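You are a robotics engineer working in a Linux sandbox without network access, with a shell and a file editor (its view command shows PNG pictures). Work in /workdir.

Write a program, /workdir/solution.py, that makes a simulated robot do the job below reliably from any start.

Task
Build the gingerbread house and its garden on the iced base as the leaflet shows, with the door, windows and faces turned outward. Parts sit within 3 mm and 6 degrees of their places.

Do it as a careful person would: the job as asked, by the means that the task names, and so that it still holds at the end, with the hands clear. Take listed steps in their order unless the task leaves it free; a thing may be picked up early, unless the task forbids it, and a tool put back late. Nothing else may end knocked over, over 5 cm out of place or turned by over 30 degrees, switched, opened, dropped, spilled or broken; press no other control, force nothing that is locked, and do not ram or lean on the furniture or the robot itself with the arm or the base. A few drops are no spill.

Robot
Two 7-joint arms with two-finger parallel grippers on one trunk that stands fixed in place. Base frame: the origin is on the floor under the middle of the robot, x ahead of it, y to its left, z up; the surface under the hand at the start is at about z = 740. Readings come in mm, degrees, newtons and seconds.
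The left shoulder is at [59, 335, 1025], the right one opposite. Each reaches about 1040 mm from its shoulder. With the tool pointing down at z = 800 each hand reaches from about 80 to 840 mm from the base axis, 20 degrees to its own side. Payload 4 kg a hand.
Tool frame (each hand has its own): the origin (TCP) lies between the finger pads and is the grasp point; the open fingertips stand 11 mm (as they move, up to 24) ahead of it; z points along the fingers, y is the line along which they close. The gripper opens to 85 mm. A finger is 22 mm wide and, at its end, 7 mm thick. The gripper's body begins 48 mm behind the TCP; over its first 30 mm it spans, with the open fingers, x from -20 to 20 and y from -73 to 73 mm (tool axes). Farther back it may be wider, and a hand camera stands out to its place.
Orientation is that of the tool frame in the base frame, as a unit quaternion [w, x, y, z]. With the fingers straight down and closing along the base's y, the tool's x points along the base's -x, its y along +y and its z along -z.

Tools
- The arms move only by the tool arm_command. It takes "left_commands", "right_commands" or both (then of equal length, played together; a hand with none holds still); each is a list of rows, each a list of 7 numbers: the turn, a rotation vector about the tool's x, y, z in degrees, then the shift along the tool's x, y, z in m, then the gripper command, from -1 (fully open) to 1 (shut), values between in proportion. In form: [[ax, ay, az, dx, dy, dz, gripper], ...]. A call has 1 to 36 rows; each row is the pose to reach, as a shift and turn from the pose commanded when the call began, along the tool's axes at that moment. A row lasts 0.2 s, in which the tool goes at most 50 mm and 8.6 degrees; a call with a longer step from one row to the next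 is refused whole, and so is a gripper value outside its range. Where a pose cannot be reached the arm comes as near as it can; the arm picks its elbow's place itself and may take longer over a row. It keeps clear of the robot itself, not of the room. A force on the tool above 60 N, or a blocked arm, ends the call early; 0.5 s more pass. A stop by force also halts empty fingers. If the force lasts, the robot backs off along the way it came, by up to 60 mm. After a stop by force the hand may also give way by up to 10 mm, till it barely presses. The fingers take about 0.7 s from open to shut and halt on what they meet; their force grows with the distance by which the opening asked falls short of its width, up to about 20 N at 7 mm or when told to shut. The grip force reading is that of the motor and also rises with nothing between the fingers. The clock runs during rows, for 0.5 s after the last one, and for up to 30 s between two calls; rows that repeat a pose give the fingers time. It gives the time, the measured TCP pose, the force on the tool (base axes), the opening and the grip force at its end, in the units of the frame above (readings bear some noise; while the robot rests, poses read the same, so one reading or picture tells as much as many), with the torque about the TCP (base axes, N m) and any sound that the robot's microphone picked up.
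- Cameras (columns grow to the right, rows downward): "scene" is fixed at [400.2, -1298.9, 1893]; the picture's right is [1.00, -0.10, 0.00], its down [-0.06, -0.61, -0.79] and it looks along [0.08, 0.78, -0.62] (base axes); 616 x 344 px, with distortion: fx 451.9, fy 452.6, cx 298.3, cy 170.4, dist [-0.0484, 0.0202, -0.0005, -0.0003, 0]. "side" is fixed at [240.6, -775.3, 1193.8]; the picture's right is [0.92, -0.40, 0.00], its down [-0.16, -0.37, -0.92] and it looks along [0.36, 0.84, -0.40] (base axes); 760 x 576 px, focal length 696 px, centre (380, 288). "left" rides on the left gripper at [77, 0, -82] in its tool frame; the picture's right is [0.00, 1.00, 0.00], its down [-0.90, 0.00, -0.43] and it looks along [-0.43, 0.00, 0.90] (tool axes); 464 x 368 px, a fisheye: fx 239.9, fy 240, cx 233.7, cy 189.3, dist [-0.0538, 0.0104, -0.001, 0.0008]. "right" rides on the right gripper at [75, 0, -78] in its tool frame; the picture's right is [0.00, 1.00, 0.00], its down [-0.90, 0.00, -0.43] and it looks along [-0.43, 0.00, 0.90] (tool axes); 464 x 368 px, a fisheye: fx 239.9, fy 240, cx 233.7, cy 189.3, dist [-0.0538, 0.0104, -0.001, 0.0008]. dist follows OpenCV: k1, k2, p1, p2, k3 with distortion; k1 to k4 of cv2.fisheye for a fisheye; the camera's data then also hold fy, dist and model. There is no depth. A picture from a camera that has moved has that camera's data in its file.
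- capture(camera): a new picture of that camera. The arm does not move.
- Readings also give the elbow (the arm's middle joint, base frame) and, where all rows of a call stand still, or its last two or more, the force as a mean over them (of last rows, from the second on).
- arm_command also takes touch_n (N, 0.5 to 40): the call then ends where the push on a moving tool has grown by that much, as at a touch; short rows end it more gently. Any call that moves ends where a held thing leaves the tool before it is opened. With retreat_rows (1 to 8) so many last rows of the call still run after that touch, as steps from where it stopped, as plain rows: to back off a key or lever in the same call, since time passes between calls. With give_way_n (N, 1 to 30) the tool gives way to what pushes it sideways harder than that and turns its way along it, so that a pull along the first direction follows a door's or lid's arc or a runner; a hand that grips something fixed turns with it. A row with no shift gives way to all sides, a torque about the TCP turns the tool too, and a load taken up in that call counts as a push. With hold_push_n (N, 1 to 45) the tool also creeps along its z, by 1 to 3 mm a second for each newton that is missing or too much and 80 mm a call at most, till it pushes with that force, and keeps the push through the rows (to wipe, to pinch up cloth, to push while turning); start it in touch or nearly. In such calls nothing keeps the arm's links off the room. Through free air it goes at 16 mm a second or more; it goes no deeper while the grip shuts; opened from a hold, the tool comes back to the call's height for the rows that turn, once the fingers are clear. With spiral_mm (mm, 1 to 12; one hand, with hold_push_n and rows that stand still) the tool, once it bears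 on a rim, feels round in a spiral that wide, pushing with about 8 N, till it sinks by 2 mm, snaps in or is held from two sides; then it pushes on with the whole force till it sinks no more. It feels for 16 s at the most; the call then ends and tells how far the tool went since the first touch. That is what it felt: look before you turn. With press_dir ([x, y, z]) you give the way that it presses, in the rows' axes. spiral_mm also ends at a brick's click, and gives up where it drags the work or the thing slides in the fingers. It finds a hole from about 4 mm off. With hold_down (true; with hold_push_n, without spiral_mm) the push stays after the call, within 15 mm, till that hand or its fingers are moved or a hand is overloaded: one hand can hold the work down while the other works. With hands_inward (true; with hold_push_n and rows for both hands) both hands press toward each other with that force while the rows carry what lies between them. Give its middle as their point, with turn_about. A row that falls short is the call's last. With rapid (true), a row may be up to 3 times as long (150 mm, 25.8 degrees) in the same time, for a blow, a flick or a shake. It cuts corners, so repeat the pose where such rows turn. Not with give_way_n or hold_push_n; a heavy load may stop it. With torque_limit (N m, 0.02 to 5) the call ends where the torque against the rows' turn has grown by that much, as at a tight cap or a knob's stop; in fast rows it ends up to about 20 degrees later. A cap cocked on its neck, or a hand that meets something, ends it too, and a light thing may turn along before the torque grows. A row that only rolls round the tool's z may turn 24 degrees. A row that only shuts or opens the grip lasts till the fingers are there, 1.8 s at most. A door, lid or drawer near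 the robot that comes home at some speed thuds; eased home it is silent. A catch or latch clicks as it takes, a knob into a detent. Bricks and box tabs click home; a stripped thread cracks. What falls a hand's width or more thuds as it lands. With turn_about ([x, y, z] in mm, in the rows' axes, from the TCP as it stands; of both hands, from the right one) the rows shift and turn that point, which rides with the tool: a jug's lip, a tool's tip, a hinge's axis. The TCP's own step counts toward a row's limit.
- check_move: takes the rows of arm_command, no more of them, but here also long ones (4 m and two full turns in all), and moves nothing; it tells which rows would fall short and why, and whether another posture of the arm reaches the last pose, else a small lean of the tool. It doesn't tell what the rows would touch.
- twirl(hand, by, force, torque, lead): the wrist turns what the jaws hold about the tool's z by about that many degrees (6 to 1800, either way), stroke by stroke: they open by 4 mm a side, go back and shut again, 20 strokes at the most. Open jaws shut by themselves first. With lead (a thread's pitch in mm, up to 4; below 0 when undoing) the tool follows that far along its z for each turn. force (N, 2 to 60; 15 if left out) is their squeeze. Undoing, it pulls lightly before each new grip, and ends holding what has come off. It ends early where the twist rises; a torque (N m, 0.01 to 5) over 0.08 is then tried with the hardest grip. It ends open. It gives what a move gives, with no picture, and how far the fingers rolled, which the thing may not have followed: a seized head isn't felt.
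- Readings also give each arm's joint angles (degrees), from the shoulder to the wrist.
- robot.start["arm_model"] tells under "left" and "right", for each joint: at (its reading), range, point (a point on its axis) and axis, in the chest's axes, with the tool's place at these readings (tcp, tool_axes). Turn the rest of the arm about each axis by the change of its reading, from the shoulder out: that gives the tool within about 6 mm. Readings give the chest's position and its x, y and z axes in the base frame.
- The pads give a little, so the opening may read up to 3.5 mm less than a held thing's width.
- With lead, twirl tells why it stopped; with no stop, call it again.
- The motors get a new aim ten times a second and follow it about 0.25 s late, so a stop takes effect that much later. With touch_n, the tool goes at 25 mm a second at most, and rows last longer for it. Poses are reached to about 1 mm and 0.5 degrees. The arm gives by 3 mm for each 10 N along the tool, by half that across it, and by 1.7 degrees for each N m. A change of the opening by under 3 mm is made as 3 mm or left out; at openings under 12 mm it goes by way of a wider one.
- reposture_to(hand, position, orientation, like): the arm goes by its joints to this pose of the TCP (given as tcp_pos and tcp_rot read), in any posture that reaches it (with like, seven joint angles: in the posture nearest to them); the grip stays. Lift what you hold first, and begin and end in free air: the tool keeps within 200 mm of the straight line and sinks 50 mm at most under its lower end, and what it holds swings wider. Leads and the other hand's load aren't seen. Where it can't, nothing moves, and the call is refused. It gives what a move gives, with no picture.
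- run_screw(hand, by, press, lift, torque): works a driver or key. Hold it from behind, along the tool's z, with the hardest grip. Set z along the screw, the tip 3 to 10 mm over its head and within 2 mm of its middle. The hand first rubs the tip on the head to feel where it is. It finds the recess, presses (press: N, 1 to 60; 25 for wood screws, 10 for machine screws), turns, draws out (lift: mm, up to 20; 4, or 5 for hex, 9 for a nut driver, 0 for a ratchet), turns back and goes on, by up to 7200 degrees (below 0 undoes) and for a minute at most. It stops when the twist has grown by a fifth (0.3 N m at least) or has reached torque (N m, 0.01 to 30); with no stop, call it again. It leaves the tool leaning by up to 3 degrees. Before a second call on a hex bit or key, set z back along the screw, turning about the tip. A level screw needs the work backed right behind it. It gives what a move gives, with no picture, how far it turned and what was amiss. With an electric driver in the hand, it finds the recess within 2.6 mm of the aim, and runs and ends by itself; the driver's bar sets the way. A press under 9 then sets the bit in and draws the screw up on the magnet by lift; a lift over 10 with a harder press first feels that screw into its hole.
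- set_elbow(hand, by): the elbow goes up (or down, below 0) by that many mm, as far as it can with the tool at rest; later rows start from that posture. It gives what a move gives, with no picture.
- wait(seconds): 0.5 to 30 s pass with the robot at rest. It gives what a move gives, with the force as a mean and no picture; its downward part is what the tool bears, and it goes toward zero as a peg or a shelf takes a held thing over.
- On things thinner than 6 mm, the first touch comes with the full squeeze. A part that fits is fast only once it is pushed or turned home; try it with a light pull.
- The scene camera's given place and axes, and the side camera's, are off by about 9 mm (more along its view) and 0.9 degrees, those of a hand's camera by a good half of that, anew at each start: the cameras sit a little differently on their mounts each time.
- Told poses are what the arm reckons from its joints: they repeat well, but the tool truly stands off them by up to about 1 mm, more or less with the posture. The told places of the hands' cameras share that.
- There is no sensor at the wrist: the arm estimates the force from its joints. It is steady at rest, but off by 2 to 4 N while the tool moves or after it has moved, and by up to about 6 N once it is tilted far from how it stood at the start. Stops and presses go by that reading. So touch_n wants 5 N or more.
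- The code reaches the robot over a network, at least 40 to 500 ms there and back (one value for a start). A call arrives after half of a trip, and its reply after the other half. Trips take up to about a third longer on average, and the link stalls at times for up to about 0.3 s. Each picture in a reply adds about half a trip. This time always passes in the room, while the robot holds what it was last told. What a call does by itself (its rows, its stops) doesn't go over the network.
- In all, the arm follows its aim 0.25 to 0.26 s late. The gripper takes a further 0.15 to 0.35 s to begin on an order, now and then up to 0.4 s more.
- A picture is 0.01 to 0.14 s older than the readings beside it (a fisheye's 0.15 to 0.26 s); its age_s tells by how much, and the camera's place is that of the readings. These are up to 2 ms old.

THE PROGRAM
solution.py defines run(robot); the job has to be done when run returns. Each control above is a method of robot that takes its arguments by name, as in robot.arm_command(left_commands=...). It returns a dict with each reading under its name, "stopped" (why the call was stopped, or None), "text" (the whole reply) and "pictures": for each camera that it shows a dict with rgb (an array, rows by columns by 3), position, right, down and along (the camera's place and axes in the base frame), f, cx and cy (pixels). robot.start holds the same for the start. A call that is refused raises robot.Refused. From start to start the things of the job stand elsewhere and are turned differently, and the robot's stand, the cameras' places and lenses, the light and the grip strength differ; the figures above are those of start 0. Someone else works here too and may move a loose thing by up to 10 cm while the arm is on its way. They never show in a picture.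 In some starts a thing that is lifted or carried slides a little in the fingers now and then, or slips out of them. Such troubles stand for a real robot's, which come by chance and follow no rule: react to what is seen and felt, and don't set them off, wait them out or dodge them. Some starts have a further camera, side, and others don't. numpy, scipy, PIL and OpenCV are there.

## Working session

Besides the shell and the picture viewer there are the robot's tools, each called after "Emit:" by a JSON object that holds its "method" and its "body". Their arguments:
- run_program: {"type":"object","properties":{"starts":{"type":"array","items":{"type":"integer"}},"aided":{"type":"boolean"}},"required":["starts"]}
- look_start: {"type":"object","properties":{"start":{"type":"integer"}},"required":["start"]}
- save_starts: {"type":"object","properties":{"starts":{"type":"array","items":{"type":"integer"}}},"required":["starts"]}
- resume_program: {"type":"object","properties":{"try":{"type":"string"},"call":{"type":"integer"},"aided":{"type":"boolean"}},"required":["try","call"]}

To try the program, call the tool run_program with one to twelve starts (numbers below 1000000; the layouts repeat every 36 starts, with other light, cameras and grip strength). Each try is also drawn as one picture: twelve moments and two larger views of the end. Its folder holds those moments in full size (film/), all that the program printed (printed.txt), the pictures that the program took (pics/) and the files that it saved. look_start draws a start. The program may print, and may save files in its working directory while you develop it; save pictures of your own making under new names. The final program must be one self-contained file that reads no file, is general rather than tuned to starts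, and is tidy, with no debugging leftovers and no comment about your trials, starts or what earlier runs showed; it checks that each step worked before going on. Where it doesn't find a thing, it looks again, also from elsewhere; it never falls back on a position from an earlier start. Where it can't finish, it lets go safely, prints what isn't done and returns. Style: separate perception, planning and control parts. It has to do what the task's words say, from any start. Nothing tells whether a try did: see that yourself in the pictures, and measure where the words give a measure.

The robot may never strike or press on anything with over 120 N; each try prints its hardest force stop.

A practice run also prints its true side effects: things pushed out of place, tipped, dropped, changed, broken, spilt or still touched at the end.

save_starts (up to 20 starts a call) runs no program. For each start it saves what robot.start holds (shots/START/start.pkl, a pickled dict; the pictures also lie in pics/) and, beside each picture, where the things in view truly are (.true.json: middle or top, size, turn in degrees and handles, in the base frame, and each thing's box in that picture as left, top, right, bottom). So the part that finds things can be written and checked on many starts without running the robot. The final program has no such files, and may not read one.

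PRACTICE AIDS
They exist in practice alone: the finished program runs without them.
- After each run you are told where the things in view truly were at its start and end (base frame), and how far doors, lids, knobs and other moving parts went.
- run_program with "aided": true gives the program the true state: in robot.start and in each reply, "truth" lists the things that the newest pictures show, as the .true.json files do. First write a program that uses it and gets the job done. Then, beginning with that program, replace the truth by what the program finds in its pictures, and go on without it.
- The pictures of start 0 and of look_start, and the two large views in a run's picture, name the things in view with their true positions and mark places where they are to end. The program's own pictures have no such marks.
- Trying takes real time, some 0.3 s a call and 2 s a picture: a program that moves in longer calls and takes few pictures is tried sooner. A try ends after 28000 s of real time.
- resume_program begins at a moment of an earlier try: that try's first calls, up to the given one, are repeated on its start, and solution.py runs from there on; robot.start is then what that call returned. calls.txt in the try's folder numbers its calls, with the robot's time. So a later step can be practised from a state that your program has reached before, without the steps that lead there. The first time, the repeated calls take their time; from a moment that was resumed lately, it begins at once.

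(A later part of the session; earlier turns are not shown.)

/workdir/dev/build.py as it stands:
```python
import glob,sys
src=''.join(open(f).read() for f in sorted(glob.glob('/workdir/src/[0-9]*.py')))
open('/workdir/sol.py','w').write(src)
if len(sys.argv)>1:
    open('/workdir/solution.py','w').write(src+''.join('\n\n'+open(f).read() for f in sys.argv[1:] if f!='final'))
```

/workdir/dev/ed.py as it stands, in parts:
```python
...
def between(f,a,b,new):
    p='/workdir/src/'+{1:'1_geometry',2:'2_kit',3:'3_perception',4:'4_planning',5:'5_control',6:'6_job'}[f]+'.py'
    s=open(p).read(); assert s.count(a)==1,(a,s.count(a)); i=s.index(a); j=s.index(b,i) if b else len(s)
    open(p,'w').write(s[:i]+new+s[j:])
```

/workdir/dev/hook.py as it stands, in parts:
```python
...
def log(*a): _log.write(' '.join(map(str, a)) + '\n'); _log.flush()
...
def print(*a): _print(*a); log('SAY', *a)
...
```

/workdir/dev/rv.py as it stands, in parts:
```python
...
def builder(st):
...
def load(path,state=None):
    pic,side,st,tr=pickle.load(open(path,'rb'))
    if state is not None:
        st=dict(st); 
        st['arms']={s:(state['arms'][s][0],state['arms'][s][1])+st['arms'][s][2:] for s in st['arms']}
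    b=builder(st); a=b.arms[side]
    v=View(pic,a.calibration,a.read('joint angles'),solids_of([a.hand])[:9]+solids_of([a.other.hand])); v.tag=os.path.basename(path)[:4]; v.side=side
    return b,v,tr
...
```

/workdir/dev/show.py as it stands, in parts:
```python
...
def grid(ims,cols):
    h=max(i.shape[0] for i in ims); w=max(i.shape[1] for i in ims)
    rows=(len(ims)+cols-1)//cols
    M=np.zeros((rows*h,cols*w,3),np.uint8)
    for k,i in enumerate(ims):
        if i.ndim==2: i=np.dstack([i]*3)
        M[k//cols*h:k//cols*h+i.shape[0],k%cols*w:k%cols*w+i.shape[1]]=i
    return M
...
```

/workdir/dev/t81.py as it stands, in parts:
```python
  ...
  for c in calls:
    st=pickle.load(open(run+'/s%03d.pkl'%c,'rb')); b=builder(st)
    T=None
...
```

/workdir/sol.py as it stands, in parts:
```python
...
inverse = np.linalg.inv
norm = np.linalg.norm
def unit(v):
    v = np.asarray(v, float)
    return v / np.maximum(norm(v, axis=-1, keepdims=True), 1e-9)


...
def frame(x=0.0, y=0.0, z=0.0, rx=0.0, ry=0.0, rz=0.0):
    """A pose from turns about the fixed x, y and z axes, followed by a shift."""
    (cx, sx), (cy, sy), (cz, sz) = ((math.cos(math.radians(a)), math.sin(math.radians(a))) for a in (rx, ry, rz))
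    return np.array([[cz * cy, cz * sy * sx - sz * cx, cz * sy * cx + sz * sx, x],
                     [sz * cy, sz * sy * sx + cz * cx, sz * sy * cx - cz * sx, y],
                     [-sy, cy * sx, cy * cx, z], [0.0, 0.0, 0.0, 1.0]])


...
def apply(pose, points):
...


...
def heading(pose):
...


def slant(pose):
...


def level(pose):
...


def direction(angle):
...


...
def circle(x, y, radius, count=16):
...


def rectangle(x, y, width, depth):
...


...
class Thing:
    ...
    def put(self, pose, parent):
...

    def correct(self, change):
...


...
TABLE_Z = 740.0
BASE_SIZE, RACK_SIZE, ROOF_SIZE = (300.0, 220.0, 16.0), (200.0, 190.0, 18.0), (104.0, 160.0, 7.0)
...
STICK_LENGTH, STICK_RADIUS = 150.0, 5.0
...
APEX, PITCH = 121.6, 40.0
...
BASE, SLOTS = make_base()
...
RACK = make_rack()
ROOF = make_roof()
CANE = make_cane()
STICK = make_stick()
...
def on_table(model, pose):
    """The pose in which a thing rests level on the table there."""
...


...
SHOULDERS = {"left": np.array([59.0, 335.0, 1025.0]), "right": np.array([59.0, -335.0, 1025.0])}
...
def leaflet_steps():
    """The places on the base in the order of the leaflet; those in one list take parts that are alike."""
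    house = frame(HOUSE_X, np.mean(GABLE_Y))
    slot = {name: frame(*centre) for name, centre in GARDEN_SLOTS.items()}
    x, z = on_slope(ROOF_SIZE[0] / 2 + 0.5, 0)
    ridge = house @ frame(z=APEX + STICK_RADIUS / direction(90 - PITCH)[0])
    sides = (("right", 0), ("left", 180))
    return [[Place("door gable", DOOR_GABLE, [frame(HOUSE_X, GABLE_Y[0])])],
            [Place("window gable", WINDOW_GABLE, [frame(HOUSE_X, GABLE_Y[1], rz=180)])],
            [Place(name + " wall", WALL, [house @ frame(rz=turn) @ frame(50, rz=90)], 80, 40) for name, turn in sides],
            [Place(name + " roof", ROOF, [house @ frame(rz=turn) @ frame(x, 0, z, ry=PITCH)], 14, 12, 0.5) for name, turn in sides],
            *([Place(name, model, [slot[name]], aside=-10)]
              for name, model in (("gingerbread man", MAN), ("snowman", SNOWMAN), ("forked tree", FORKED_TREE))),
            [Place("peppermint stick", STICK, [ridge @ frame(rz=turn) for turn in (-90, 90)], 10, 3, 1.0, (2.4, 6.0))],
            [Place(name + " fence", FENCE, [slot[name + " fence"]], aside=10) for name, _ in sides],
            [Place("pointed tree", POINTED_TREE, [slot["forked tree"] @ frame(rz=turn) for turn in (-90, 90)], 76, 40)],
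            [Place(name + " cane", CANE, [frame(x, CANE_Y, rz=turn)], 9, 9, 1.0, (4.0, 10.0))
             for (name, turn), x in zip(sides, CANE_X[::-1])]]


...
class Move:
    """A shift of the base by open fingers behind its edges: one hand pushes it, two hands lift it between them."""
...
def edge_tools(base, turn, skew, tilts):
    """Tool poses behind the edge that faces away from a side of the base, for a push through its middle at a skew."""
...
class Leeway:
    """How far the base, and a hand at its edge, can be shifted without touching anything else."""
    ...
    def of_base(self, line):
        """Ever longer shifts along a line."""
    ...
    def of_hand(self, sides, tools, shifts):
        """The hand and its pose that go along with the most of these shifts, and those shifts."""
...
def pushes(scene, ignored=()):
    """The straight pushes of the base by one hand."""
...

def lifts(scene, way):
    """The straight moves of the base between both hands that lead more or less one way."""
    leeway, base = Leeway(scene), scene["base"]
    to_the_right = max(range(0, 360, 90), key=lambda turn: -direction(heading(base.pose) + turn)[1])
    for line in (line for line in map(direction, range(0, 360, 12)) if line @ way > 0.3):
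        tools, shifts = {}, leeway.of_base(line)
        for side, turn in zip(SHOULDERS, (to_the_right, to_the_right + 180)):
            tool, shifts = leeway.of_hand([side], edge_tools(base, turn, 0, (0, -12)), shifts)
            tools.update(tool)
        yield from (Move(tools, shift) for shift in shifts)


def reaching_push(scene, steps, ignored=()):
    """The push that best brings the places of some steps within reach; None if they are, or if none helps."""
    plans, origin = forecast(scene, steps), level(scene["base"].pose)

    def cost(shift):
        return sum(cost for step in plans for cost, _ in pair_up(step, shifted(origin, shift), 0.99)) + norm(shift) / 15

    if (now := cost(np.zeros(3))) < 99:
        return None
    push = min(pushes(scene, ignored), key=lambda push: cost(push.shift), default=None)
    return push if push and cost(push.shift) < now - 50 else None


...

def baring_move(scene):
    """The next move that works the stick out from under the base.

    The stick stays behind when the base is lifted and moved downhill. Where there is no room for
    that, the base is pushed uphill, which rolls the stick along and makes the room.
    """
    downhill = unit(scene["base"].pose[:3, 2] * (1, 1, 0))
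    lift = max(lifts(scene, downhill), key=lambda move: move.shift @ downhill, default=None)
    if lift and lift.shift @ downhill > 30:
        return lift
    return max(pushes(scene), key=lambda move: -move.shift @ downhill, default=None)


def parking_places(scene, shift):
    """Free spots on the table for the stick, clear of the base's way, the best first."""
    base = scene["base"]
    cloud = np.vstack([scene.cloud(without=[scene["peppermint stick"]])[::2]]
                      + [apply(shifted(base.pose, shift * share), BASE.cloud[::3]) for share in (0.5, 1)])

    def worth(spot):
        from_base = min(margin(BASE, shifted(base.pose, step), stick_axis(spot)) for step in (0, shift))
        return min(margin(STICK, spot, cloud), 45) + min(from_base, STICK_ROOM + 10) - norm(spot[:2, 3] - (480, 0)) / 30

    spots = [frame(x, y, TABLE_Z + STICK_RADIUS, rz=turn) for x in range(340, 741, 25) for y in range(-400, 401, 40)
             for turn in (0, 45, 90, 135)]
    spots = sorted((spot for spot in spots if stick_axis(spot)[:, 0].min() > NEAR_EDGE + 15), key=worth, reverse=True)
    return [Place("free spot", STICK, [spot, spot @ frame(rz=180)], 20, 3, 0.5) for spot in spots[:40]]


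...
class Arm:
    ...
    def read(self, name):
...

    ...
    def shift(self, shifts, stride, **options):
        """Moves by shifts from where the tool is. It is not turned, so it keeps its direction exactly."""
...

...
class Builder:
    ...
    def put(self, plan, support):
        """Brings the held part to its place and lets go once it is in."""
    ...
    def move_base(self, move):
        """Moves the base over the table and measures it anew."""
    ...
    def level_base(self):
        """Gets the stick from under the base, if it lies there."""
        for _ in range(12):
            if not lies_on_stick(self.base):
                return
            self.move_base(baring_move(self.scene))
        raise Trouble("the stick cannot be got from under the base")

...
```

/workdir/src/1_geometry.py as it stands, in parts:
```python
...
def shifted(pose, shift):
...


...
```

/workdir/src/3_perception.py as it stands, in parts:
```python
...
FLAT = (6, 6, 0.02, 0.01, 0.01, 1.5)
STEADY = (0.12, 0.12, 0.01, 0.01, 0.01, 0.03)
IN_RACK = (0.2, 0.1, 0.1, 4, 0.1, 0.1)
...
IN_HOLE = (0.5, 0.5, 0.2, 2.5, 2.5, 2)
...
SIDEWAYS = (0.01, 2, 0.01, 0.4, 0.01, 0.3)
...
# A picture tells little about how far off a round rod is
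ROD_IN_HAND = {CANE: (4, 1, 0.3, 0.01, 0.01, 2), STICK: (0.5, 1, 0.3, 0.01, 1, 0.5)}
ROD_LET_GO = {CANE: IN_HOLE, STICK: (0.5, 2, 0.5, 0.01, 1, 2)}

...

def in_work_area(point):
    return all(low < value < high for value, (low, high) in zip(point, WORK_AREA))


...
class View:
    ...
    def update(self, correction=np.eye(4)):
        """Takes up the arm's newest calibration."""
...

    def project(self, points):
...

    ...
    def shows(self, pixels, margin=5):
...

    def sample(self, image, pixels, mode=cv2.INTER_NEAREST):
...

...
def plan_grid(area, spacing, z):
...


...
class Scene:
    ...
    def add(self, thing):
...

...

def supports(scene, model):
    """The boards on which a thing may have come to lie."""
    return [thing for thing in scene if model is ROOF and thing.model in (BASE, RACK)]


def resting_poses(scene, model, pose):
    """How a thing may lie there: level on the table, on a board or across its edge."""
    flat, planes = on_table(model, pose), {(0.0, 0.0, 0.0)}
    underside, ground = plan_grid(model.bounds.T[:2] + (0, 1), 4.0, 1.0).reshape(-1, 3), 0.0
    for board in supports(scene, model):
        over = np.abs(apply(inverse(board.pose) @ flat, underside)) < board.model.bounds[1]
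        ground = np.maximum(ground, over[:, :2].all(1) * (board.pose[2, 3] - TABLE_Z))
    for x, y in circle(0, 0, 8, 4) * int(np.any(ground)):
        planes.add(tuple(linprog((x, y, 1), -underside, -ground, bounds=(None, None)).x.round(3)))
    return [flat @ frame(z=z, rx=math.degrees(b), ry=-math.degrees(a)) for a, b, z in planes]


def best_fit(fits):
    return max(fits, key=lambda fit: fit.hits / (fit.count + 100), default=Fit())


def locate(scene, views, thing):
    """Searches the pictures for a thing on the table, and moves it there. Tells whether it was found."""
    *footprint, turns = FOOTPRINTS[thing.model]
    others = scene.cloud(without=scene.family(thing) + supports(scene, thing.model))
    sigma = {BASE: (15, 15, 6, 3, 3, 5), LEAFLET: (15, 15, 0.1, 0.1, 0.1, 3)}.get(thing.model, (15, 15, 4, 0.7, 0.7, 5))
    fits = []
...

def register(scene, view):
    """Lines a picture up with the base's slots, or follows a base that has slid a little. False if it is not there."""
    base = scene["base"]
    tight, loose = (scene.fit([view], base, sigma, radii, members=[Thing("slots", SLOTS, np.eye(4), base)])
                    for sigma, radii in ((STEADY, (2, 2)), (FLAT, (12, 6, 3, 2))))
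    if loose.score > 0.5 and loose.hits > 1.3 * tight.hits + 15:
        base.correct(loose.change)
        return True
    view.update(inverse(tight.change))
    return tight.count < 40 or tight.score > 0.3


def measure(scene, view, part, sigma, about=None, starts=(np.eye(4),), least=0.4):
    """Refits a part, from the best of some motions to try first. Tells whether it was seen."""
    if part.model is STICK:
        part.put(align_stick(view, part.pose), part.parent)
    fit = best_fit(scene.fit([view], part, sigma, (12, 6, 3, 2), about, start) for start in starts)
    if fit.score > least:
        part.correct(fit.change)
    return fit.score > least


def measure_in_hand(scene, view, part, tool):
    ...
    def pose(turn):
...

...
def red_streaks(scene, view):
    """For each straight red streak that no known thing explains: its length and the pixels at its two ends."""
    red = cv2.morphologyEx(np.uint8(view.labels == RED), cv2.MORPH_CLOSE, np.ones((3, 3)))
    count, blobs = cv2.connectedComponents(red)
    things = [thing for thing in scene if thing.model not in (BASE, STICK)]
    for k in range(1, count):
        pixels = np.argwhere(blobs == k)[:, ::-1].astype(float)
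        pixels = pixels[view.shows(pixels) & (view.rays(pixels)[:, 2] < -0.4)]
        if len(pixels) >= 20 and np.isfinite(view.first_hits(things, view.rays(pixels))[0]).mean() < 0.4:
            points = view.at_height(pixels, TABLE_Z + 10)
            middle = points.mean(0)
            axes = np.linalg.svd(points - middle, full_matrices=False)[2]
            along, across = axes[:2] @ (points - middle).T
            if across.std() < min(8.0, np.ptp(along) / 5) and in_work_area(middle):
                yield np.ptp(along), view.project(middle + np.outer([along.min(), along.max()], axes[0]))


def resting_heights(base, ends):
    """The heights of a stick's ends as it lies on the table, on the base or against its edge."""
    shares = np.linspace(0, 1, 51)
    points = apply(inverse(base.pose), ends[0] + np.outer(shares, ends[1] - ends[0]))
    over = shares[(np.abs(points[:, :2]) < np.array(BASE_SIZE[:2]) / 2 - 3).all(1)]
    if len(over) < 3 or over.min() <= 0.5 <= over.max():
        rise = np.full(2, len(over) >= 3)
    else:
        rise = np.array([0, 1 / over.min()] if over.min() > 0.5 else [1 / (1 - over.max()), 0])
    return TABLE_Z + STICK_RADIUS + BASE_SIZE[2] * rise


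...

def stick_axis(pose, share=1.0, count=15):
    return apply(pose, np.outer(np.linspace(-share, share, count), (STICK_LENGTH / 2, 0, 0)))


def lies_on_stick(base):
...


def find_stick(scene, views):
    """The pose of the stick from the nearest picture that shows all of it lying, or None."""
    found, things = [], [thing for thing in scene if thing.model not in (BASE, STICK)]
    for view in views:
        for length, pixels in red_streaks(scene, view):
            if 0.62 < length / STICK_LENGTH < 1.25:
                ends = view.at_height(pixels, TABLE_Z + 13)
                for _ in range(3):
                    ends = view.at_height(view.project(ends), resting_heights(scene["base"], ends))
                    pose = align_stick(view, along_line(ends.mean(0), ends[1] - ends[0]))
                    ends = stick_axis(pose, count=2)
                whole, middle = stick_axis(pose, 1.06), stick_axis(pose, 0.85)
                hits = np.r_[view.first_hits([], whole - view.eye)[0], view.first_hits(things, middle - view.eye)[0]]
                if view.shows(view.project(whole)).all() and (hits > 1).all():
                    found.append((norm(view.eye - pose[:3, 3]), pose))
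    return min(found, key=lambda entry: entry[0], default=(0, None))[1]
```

```bash
cd /workdir && cp -r src src_bak_ctx11 && cat > dev/ed31.py <<'E'
from dev.ed import *
# ---- stick: ends, resting
between(3,'def resting_heights(base, ends):','def stick_axis(','''def resting_heights(scene, ends):
    """The heights of a stick's ends as it lies on the table, on boards or across their edges."""
    shares = np.linspace((1, 0), (0, 1), 51)
    return TABLE_Z + STICK_RADIUS + linprog((1, 1), -shares, -ground(supports(scene, STICK), shares @ ends)).x


def align_stick(view, pose):
    """The stick's pose, moved along itself to where its stripes end. An end that is seen askew counts for less."""
    shifts, half, eye = np.arange(-30, 30, 0.25), STICK_LENGTH / 2, apply(inverse(pose), view.eye)
    side, worth = unit(np.cross(eye, (1, 0, 0))), -20 * np.abs(shifts)
    for end, across in itertools.product((-1, 1), range(-6, 7)):
        slope = abs(eye[0] - end * half) / norm(eye[1:])
        rim = half + slope * math.sqrt(max(STICK_RADIUS ** 2 - across ** 2, 0))
        along = shifts[:, None] + end * (rim + np.array([-2, -1, 1, 2]))
        pixels = view.project(apply(pose, along[..., None] * (1, 0, 0) + side * across))
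        red, green, blue = view.sample(view.rgb, pixels, cv2.INTER_LINEAR).transpose(2, 0, 1)
        stripes = np.maximum(red - green - 2 * np.abs(green - blue), 0) + red / 4 * (abs(across) < 3)
        worth += stripes @ (1, 1, -1, -1) * view.shows(pixels).all(1) / (1 + slope ** 2) ** 2
    return pose @ frame(shifts[worth.argmax()])


''')
sub(3,'resting_heights(scene["base"], ends)','resting_heights(scene, ends)')
between(3,'def supports(scene, model):','def best_fit(','''def supports(scene, model):
    """The boards on which a thing may have come to lie."""
    models = {ROOF: (BASE, RACK), STICK: (BASE, RACK, ROOF)}.get(model, ())
    return [thing for thing in scene if thing.model in models and thing.parent is None]


def ground(boards, points):
    """The height above the table of what lies under each point."""
    heights = np.zeros(len(points))
    for board in boards:
        over = (np.abs(apply(inverse(level(board.pose)), points)) < board.model.bounds[1] - 2)[:, :2].all(1)
        heights = np.maximum(heights, over * BOARD_HEIGHTS[board.model])
    return heights


def resting_poses(scene, model, pose):
    """How a thing may lie there: level on the table, on a board or across its edge."""
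    flat, planes = on_table(model, pose), {(0.0, 0.0, 0.0)}
    underside = plan_grid(model.bounds.T[:2] + (0, 1), 4.0, 1.0).reshape(-1, 3)
    heights = ground(supports(scene, model), apply(flat, underside))
    for x, y in circle(0, 0, 8, 4) * int(heights.any()):
        planes.add(tuple(linprog((x, y, 1), -underside, -heights, bounds=(None, None)).x.round(3)))
    return [flat @ frame(z=z, rx=math.degrees(b), ry=-math.degrees(a)) for a, b, z in planes]


''')
sub(3,'''

def in_work_area(point):''','''BOARD_HEIGHTS = {BASE: BASE_SIZE[2], RACK: RACK_SIZE[2], ROOF: ROOF_SIZE[2]}


def in_work_area(point):''')
sub(3,'''    things = [thing for thing in scene if thing.model not in (BASE, STICK)]
    for k in range(1, count):''','''    things = [thing for thing in scene if thing.model not in (BASE, RACK, STICK)]
    for k in range(1, count):''')
sub(3,'found, things = [], [thing for thing in scene if thing.model not in (BASE, STICK)]','found, things = [], [thing for thing in scene if thing.model not in (BASE, RACK, STICK)]')
sub(3,'''    if part.model is STICK:
        part.put(align_stick(view, part.pose), part.parent)
    fit = best_fit(scene.fit([view], part, sigma, (12, 6, 3, 2), about, start) for start in starts)
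    if fit.score > least:
        part.correct(fit.change)
''','''    fit = best_fit(scene.fit([view], part, sigma, (12, 6, 3, 2), about, start) for start in starts)
    if fit.score > least:
        part.correct(fit.change)
    if part.model is STICK:
        part.put(align_stick(view, part.pose), part.parent)
''')
sub(3,'STICK: (0.5, 1, 0.3, 0.01, 1, 0.5)}','STICK: (0.01, 1, 0.3, 0.01, 1, 0.5)}')
sub(3,'ROD_LET_GO = {CANE: IN_HOLE, STICK: (0.5, 2, 0.5, 0.01, 1, 2)}','ROD_LET_GO = {CANE: (0.5, 0.5, 0.2, 2.5, 2.5, 6), STICK: (0.01, 2, 0.1, 0.01, 0.1, 2)}')
sub(4,'ridge = house @ frame(z=APEX + STICK_RADIUS / direction(90 - PITCH)[0])','ridge = house @ frame(z=APEX + STICK_RADIUS + 0.2)')
sub(4,'10, 3, 1.0, (2.4, 6.0))]','10, 3, 2.3, (2.4, 6.0))]')
E
python -m dev.ed31 && python dev/build.py && cat > dev/t87.py <<'E'
"""find_stick on logged views that hold the stick in truth"""
from dev.rv import *
import sys
for a in sys.argv[1:]:
    r,tag=a.split(':'); b,v,tr=load('%s/v%03d.pkl'%(glob.glob('runs/%s*'%r)[0],int(tag)))
    p=find_stick(b.scene,[v]); T=[t for t in tr if 'stick' in t['name']]
    print(a,None if p is None else (p[:3,3],round(heading(p),1),round(slant(p),1)),T and (T[0]['centre'],T[0]['yaw']-90,T[0]['foot_top_z']))
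E
python -m dev.t87 059_start126:28 059_start126:30 059_start126:32 056_start111:28 056_start115:30 056_start118:34 059_start121:31 059_start117:35;  cat /tmp/bash_jobs.1000/284c3fa6854a/stdout
```

```text
059_start126:28 (array([611.57, 183.13, 762.06]), -152.0, 0.8) ([612.0, 183.0, 762.0], 30.0, [755.0, 769.0])
059_start126:30 (array([611.64, 183.41, 762.06]), -152.7, 0.8) ([612.0, 183.0, 762.0], 30.0, [755.0, 769.0])
059_start126:32 (array([613.19, 183.78, 762.06]), -152.4, 0.8) ([612.0, 183.0, 762.0], 30.0, [755.0, 769.0])
056_start111:28 (array([749.64,  90.86, 745.  ]), 105.8, 0.0) ([751.0, 87.0, 745.0], -253.0, [740.0, 750.0])
056_start115:30 (array([444.81, -18.71, 761.  ]), -52.1, 0.0) ([442.0, -16.0, 761.0], -50.0, [756.0, 766.0])
056_start118:34 (array([637.71, 254.53, 745.  ]), 23.8, 0.0) ([634.0, 258.0, 745.0], -154.0, [738.0, 752.0])
059_start121:31 (array([520.65, 233.18, 745.  ]), 69.8, 0.0) ([521.0, 230.0, 745.0], 72.0, [740.0, 750.0])
200
none rms [0.77 1.51 0.77] n|y|>1.65 13 n|x|>2.2 1 max [ 2.2 16.8  3.7]
A rms [0.77 1.49 0.76] n|y|>1.65 11 n|x|>2.2 1 max [ 2.9 16.8  3.7]
s.4 rms [0.74 1.46 0.75] n|y|>1.65 10 n|x|>2.2 1 max [ 2.4 16.8  3.5]
s1 rms [0.95 1.45 0.73] n|y|>1.65 9 n|x|>2.2 1 max [ 8.6 16.8  3.4]
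w.25 rms [0.73 1.46 0.75] n|y|>1.65 11 n|x|>2.2 0 max [ 2.1 16.8  3.6]
w.5 rms [0.77 1.45 0.75] n|y|>1.65 11 n|x|>2.2 0 max [ 2.1 16.8  3.6]
w1 rms [0.95 1.45 0.74] n|y|>1.65 10 n|x|>2.2 1 max [ 8.1 16.8  3.6]
w3 rms [1.01 1.47 0.76] n|y|>1.65 11 n|x|>2.2 2 max [ 8.6 16.8  3.6]Traceback (most recent call last):
  File "<frozen runpy>", line 203, in _run_module_as_main
  File "<frozen runpy>", line 88, in _run_code
  File "/workdir/dev/t87.py", line 5, in <module>
    r,tag=a.split(':'); b,v,tr=load('%s/v%03d.pkl'%(glob.glob('runs/%s*'%r)[0],int(tag)))
                               ~~~~^^^^^^^^^^^^^^^^^^^^^^^^^^^^^^^^^^^^^^^^^^^^^^^^^^^^^^
  File "/workdir/dev/rv.py", line 16, in load
    pic,side,st,tr=pickle.load(open(path,'rb'))
                               ~~~~^^^^^^^^^^^
FileNotFoundError: [Errno 2] No such file or directory: 'runs/059_start117/v035.pkl'
```

```bash
cd /workdir && python - <<'E'
import pickle,numpy as np
np.set_printoptions(precision=2,suppress=True,linewidth=170)
R=pickle.load(open('/tmp/t84.pkl','rb')); E=np.array([r[2] for r in R])
ok=abs(E[:,0,1])<4
print('none A s.4 s1 w.25 w.5 w1 w3'); print(np.sqrt((E[ok,:,1]**2).mean(0)), np.sqrt((E[ok,:,0]**2).mean(0)))
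for r in R:
    if abs(r[2][:,1]).max()>1.65 or abs(r[2][:,0]).max()>2.2: print(r[0],r[1][:12].ljust(12),'y',r[2][:,1].round(1),'x',r[2][[0,1,5,6],0].round(1))
E
```

```text
none A s.4 s1 w.25 w.5 w1 w3
[0.8  0.76 0.75 0.75 0.75 0.74 0.75 0.78] [0.78 0.78 0.75 0.73 0.74 0.77 0.76 0.81]
start108 right fence  y [-1.7 -1.7 -1.6 -1.5 -1.6 -1.6 -1.5 -1.5] x [ 0.4  0.4  0.4 -1.1]
start110 forked tree  y [1.6 1.8 2.1 2.2 2.1 2.2 2.2 2.2] x [-0.9 -0.9 -0.9 -0.9]
start113 right wall   y [-1.4 -1.5 -1.6 -1.7 -1.6 -1.7 -1.7 -1.7] x [-0.7 -0.2  0.3  0.3]
start114 right wall   y [1.3 1.3 1.3 1.4 1.3 1.3 1.4 2. ] x [ 0.5  0.5 -0.  -0. ]
start116 left fence   y [1.7 1.5 1.1 1.  1.2 1.1 1.1 1.1] x [-0.   0.5  1.   1. ]
start118 snowman      y [4.4 4.  2.7 2.6 2.9 2.6 2.6 2.6] x [-0.4 -0.4 -0.4 -0.4]
start118 forked tree  y [2.1 2.  1.8 1.7 1.9 1.8 1.7 1.7] x [-1.1 -1.1 -1.1 -1.1]
start118 right fence  y [2.7 2.3 1.8 1.8 1.9 1.8 1.8 1.7] x [1.1 1.1 1.6 1.6]
start118 left fence   y [5.3 5.3 5.3 4.7 5.2 4.9 4.7 4.7] x [-0.6 -0.6  1.4 -8.1]
start119 window gable y [16.8 16.8 16.8 16.8 16.8 16.8 16.8 16.8] x [0.2 0.2 0.4 0.4]
start122 snowman      y [-1.7 -1.6 -1.5 -1.5 -1.6 -1.5 -1.5 -1.5] x [0.8 0.8 0.8 0.8]
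start123 forked tree  y [1.7 1.5 0.7 0.5 1.  0.6 0.5 0.5] x [-0.2 -0.2  0.3  0.3]
start123 right fence  y [1.4 1.3 0.5 0.3 0.8 0.5 0.4 0.8] x [0.2 0.2 0.2 0.2]
start127 window gable y [-0.3 -0.3 -0.3 -0.2 -0.3 -0.3 -0.2 -0.1] x [-1.4 -2.9 -1.9 -1.4]
start127 forked tree  y [2.8 2.4 1.7 1.7 1.9 1.7 1.7 1.7] x [-0.3 -0.3 -0.8 -0.8]
start127 right fence  y [2.5 2.3 1.6 1.4 2.1 1.8 1.7 1.7] x [1.1 0.6 0.1 0.6]
start127 left fence   y [2.2 2.2 2.1 1.2 2.1 1.5 0.8 0.5] x [0.5 0.5 0.5 0.5]
start128 right wall   y [-2.3 -2.3 -2.  -1.6 -2.2 -1.8 -1.5 -1.5] x [2.2 1.7 0.7 0.7]
start128 left wall    y [1.6 1.6 2.  2.7 1.7 2.2 2.7 3. ] x [-0.5 -0.5 -1.5 -1.5]
```

```bash
cd /workdir && cat > dev/t84.py <<'E'
"""relative y error of held cookies against the base under register variants"""
from dev.rv import *
import sys,re
V={'none':None,'w.25':(0.25,0.06),'w.5':(0.5,0.1),'w1':(1,0.2)}
R=[]
for run in sorted(sum((glob.glob('runs/%s*'%a) for a in sys.argv[1:]),[])):
    txt=open(run+'/log.txt').read()
    for m in re.finditer(r'^PUT (.*) call \d+\n(?:.*\n){1,3}?  look (v\d+)',txt,re.M):
        if any(k in m[1] for k in ('roof','stick','cane','spot','old')): continue
        row=[]
        b,v,tr=load('%s/%s.pkl'%(run,m[2])); base=b.base
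        B=[x for x in tr if 'iced' in x['name']]
        arm=[a for a in b.arms.values() if a.load][0]; part=arm.load
        if not B: continue
        off=(np.array(B[0]['centre'])-apply(base.pose,BASE.middle))*(1,1,0)
        if norm(off)>4: continue
        c0=apply(part.pose,part.model.middle)
        part.correct(b.scene.fit([v], part, SIDEWAYS, (6, 3, 2), arm.pose @ frame(z=12)).change)
        c=apply(part.pose,part.model.middle); t=min(tr,key=lambda t:norm(np.array(t['centre'])-c))
        for k,var in V.items():
            ch=b.scene.fit([v],base,(var[0],var[0],.01,.01,.01,var[1]),(4,2,2),members=[base]).change if var else np.eye(4)
            row.append([part.pose[:3,1]@(np.array(t['centre'])-cc-off+apply(ch,c)-c) for cc in (c,c0)])
        R.append((run[-8:],m[1],np.array(row)))
pickle.dump(R,open('/tmp/t84b.pkl','wb'))
E=np.array([r[2] for r in R]); ok=abs(E[:,0,0])<4; print(len(E),np.sqrt((E[ok]**2).mean(0)).T)
for r in R:
    if abs(r[2][:,0]).max()>1.65: print(r[0],r[1][:12].ljust(12),'y',r[2][:,0].round(1),r[2][:,1].round(1))
E
time python -m dev.t84 059 056
```

```text
200 [[0.8  0.74 0.74 0.75]
 [1.02 1.   1.   1.01]]
start108 right fence  y [-1.7 -1.6 -1.6 -1.6] [-0.4 -0.3 -0.3 -0.4]
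start110 forked tree  y [1.6 2.  2.2 2.2] [1.1 1.5 1.6 1.7]
start113 right wall   y [-1.4 -1.6 -1.7 -1.7] [-0.6 -0.8 -0.8 -0.8]
start116 left fence   y [1.7 1.3 1.2 1.1] [ 0.6  0.1  0.  -0. ]
start118 snowman      y [4.4 2.8 2.4 2.3] [4.5 2.9 2.5 2.4]
start118 forked tree  y [2.1 1.9 1.8 1.8] [2.  1.7 1.6 1.6]
start118 right fence  y [2.7 1.9 1.8 1.7] [2.  1.2 1.1 1. ]
start118 left fence   y [5.3 5.3 5.1 0.1] [ 4.7  4.7  4.4 -0.6]
start119 window gable y [16.8 16.7 16.7 16.7] [16.8 16.7 16.7 16.7]
start122 snowman      y [-1.7 -1.5 -1.5 -1.5] [-0.4 -0.3 -0.2 -0.2]
start123 forked tree  y [1.7 1.  0.7 0.6] [1.4 0.7 0.3 0.2]
start127 forked tree  y [2.8 1.9 1.7 1.6] [2.5 1.6 1.4 1.3]
start127 right fence  y [2.5 2.1 1.8 1.6] [2.4 2.  1.7 1.6]
start127 left fence   y [2.2 2.  1.4 0.6] [2.1 1.9 1.3 0.5]
start128 right wall   y [-2.3 -2.1 -1.7 -1.4] [0.  0.3 0.7 1. ]
start128 left wall    y [1.6 1.7 2.2 2.7] [-1.  -0.9 -0.4  0.1]
real	0m39.384s
user	0m39.122s
sys	0m0.424s
```

```bash
cd /workdir && cat > dev/ed32.py <<'E'
from dev.ed import *
sub(3,'STEADY = (0.12, 0.12, 0.01, 0.01, 0.01, 0.03)','STEADY = (0.9, 0.9, 0.01, 0.01, 0.01, 0.15)')
between(3,'def register(scene, view):','def measure(','''def register(scene, view):
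    """Refits the base, which may have slid, to one picture, and so takes up the arm's error there. False if it is gone."""
    base = scene["base"]
    tight, loose = (scene.fit([view], base, sigma, radii, members=[base])
                    for sigma, radii in ((STEADY, (4, 2, 2)), (FLAT, (12, 6, 3, 2))))
    fit = loose if loose.score > 0.5 and loose.hits > 1.3 * tight.hits + 15 else tight
    if fit.score > 0.3:
        base.correct(fit.change)
    return fit.score > 0.3 or fit.count < 40


''')
sub(3,'''def find_stick(scene, views):''','''def hidden_sticks(bases):
    """Where the stick may lie under the base, as points along it, and how well each place explains the poses that the base has had.

    A base that rests on the table and on the stick is tilted so that its middle is as low as it can be.
    """
    half = np.array(BASE_SIZE[:2]) / 2 - 2
    middles = apply(level(bases[-1]), plan_grid(((-220, 221), (-180, 181)), 12, 0)).reshape(-1, 1, 1, 3)
    sticks = (middles + [stick_axis(frame(rz=turn)) for turn in range(0, 180, 12)]).reshape(-1, 15, 3)
    weights = np.ones(len(sticks))
    for pose in bases[::-1]:
        points = apply(inverse(level(pose)), sticks)[..., :2]
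        lifts = np.where((np.abs(points) < half).all(-1), 2 * STICK_RADIUS, -99)
        slope = -(inverse(level(pose)) @ pose)[:2, 2]
        heights = [np.maximum((lifts - points @ tried).max(1), np.abs(tried) @ half)
                   for tried in slope + np.array(circle(0, 0, 0.008, 8) + circle(0, 0, 0.025, 8) + [(0, 0)])]
        weights *= np.exp(-((heights[-1] - np.min(heights, axis=0)) / 0.5) ** 2) + 0.01 * (pose is not bases[-1])
        sticks, weights = sticks[weights > weights.max() / 300], weights[weights > weights.max() / 300]
    return sticks, weights / weights.sum()


def find_stick(scene, views):''')
between(4,'def lifts(scene, way):','def reaching_push(','''def lifts(scene):
    """The straight moves of the base between both hands."""
    leeway, base = Leeway(scene), scene["base"]
    to_the_right = max(range(0, 360, 90), key=lambda turn: -direction(heading(base.pose) + turn)[1])
    for line in map(direction, range(0, 360, 12)):
        tools, shifts = {}, leeway.of_base(line)
        for side, turn in zip(SHOULDERS, (to_the_right, to_the_right + 180)):
            tool, shifts = leeway.of_hand([side], edge_tools(base, turn, 0, (0, -12)), shifts)
            tools.update(tool)
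        yield from (Move(tools, shift) for shift in shifts)


''')
between(4,'def baring_move(scene):','def parking_places(','''def baring_move(scene, bases):
    """The move that is likeliest to get the base off the stick, given the poses that the base has had on it.

    The stick stays behind when the base is lifted. A push rolls it along for half of the way.
    """
    sticks, weights = hidden_sticks(bases)

    def worth(move):
        pose = shifted(level(bases[-1]), move.shift * len(move.tools) / 2)
        depths = (np.array(BASE_SIZE[:2]) / 2 - np.abs(apply(inverse(pose), sticks))[..., :2]).min(2).max(1)
        return weights @ ((depths < -5) - np.maximum(depths, -30) / 150)

    return max(list(lifts(scene)) or pushes(scene), key=worth, default=None)


''')
sub(6,'''        for _ in range(12):
            if not lies_on_stick(self.base):
                return
            self.move_base(baring_move(self.scene))
''','''        poses = []
        for _ in range(12):
            if not lies_on_stick(self.base):
                return
            poses.append(self.base.pose)
            self.move_base(baring_move(self.scene, poses))
''')
E
python -m dev.ed32 && python dev/build.py && cat dev/plan.py | head -30; cat dev/truth.py | head -20; for r in runs/0[3-5]*; do grep -l heaved $r/log.txt 2>/dev/null; done | tr '\n' ' '; sed -n 116,127p src/1_geometry.py
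```

```text
from dev.rv import *
def fullscene(s):
    """true scene with leaflet, tilted base from the start pictures"""
    p=f'/workdir/shots/{s}/scene.pkl'
    sc=truescene(s); T=truth(s)
    if not os.path.exists(p):
        st=pickle.load(open(f'shots/{s}/start.pkl','rb')); C=cals(st)
        vs=[mkview(st['pictures'][h],st,h,C) for h in ('left','right')]
        L=sc.add(Thing('leaflet',LEAFLET,NOWHERE)); locate(sc,vs,L); B=sc['base'].pose
        if named(T,'base')[0]['tilt']:
            n=sum((sc.fit([v],sc['base'],(15,15,8,4,4,3),(14,8,5,3,2)).change@B)[:3,2] for v in vs); n=unit(n)
            t=named(T,'base')[0]; B=turned(shifted(B,(0,0,t['centre'][2]-748)),unit(np.cross(UP,n))*t['tilt'],B[:3,3])
        pickle.dump((L.pose,B),open(p,'wb'))
    Lp,B=pickle.load(open(p,'rb')); sc.add(Thing('leaflet',LEAFLET,Lp)); sc['base'].local=B
    st=named(T,'stick'); sc['stick'].local=frame(*st[0]['centre'],rz=st[0]['yaw']+90) if st else NOWHERE
    return sc
def planview(sc,title,extra=()):
    im=np.full((400,560,3),110,np.uint8); P=lambda p:(int(280-p[1]/2),int(400-(p[0]-150)/2))
    for t in sc:
        col={BASE:(255,255,255),RACK:(230,200,100),ROOF:(150,80,20),STICK:(255,0,0),LEAFLET:(180,180,255)}.get(t.model,(90,40,0))
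        for p in apply(t.pose,t.model.cloud): cv2.circle(im,P(p),2,col,-1)
    B=sc['base'].pose
    for f in apply(B,SLOTS.features.vectors[:,0]): cv2.circle(im,P(f),1,(0,0,0),-1)
    if slant(B)>.5: cv2.arrowedLine(im,P(B[:3,3]),P(B[:3,3]+unit(B[:3,2]*(1,1,0))*120),(0,0,255),2)
    for pts,c in extra: cv2.polylines(im,[np.array([P(p) for p in pts])],True,c,2)
    cv2.line(im,P((250,560)),P((250,-560)),(0,0,0),1); cv2.putText(im,title,(3,20),0,0.7,(255,255,0),2)
    return im
if __name__=='__main__':
    import sys
    ims=[]
import json,glob,pickle
import numpy as np
def truth(s):
    T={}
    for f in sorted(glob.glob(f'/workdir/shots/{s}/pics/*.true.json')):
        for t in json.load(open(f))['things']:
            T[(t['name'],tuple(t['centre']))]=t
    return [T[k] for k in sorted(T)]
def named(T,n): return [t for t in T if n in t['name']]
runs/052_start72/log.txt runs/052_start92/log.txt runs/053_start92/log.txt runs/056_start108/log.txt runs/056_start112/log.txt runs/059_start120/log.txt runs/059_start125/log.txt runs/059_start128/log.txt def arc(x, y, radius, start, stop, count):
    return [(x, y) + radius * direction(a)[:2] for a in np.linspace(start, stop, count)]


def circle(x, y, radius, count=16):
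    return arc(x, y, radius, 0, 360, count + 1)[:-1]


def rectangle(x, y, width, depth):
    return [(x + i * width / 2, y + j * depth / 2) for i, j in ((-1, -1), (1, -1), (1, 1), (-1, 1))]
```

```bash
cd /workdir && cat > dev/t88.py <<'E'
"""simulate baring with the true stick"""
from dev.rv import *
import sys
rng=np.random.default_rng(1)
def rest(pose,stick):
    L=frame(*pose[:2,3],TABLE_Z,rz=heading(pose)); p=apply(inverse(L),stick_axis(stick,1,76))[:,:2]; h=np.array(BASE_SIZE[:2])/2-2
    p=p[(abs(p)<h).all(1)]
    if not len(p): return L@frame(z=16)
    A=np.c_[np.r_[p,np.array(rectangle(0,0,*2*h))],np.ones(len(p)+4)]
    a,b,c=linprog((rng.normal()*2,rng.normal()*2,1),-A,-np.r_[np.full(len(p),10),np.zeros(4)],bounds=(None,None)).x
    return L@frame(z=16+c,rx=math.degrees(b)+rng.normal()*.15,ry=-math.degrees(a)+rng.normal()*.15)
ims=[]
for run in sys.argv[1:]:
    run=glob.glob('runs/%s*'%run)[0]
    calls=[int(l.split()[2]) for l in open(run+'/log.txt') if l.startswith('PUSH')]
    b=builder(pickle.load(open(run+'/s%03d.pkl'%calls[0],'rb')))
    T=None
    for p in sorted(glob.glob(run+'/v*.pkl')):
        T=T or ([t for t in pickle.load(open(p,'rb'))[3] if 'stick' in t['name']] or [None])[0]
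    S=frame(*T['centre'],rz=T['yaw']+90); poses=[]
    print(run,T['centre'],T['yaw'],b.base.pose[:3,2],rest(b.base.pose,S)[:3,2])
    for k in range(5):
        if not lies_on_stick(b.base): break
        poses.append(b.base.pose); t0=time.time()
        sticks,w=hidden_sticks(poses); m=baring_move(b.scene,poses)
        print('  ',len(w),list(m.tools),m.shift.round(),'%.0fs'%(time.time()-t0))
        im=np.full((330,480,3),255,np.uint8); P=lambda p:(int(240-p[1]*0.48),int(330-(p[0]-200)*0.48))
        for i in rng.choice(len(w),60,p=w): cv2.line(im,P(sticks[i,0]),P(sticks[i,-1]),(255,190,190),1)
        def box(t,pose,c):
            (x0,y0,_),(x1,y1,_)=t.model.bounds
            cv2.polylines(im,[np.array([P(apply(pose,q)) for q in ((x0,y0,0),(x1,y0,0),(x1,y1,0),(x0,y1,0))])],True,c,1)
        for t in b.scene:
            if t.parent is None and t is not b.stick: box(t,t.pose,(0,0,0))
        box(b.base,shifted(b.base.pose,m.shift),(0,0,255))
        e=stick_axis(S,1,2); cv2.line(im,P(e[0]),P(e[1]),(255,0,0),3)
        cv2.putText(im,'%s %d'%(run[-3:],k),(5,20),0,0.6,(0,0,0),1); ims.append(im)
        b.base.put(rest(shifted(b.base.pose,m.shift+np.r_[rng.normal(size=2)*3,0]),S),None)
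sv('a',grid(ims,4))
E
time python -m dev.t88 056_start108 056_start112 059_start120 059_start125 059_start128
```

```text
runs/056_start108 [558.0, 126.0, 745.0] 74.0 [ 0.   -0.07  1.  ] [-0.01 -0.04  1.  ]
   3820 ['left', 'right'] [106. -22.   0.] 9s
   2673 ['left', 'right'] [-129.  -27.    0.] 8s
runs/056_start112 [481.0, 162.0, 745.0] 153.0 [ 0.   -0.05  1.  ] [ 0.   -0.06  1.  ]
   4039 ['left', 'right'] [-56. -62.   0.] 13s
runs/059_start120 [574.0, 48.0, 745.0] 102.0 [-0.01  0.04  1.  ] [-0.01  0.05  1.  ]
   2609 ['left', 'right'] [-143.   63.    0.] 10s
   1321 ['left', 'right'] [ -6. -10.   0.] 6s
runs/059_start125 [425.0, 102.0, 745.0] 61.0 [-0.02 -0.06  1.  ] [-0.01 -0.06  1.  ]
   4427 ['left', 'right'] [132. -59.   0.] 10s
   3441 ['left', 'right'] [22. 10.  0.] 9s
   1494 ['left', 'right'] [-18. 167.   0.] 7s
   326 ['left', 'right'] [  19. -179.    0.] 8s
   396 ['left', 'right'] [-18. 167.   0.] 6s
runs/059_start128 [541.0, -44.0, 745.0] -178.0 [-0.04 -0.    1.  ] [-0.04 -0.01  1.  ]
   5023 ['left', 'right'] [ -37. -114.    0.] 9s
   3375 ['left', 'right'] [10. -7.  0.] 6s
   2095 ['left', 'right'] [-8.  9.  0.] 5s
   1579 ['left', 'right'] [ -4. -11.   0.] 5s
   1351 ['left', 'right'] [-4. 11.  0.] 5s
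real	1m57.648s
user	1m53.812s
sys	0m0.627s
```

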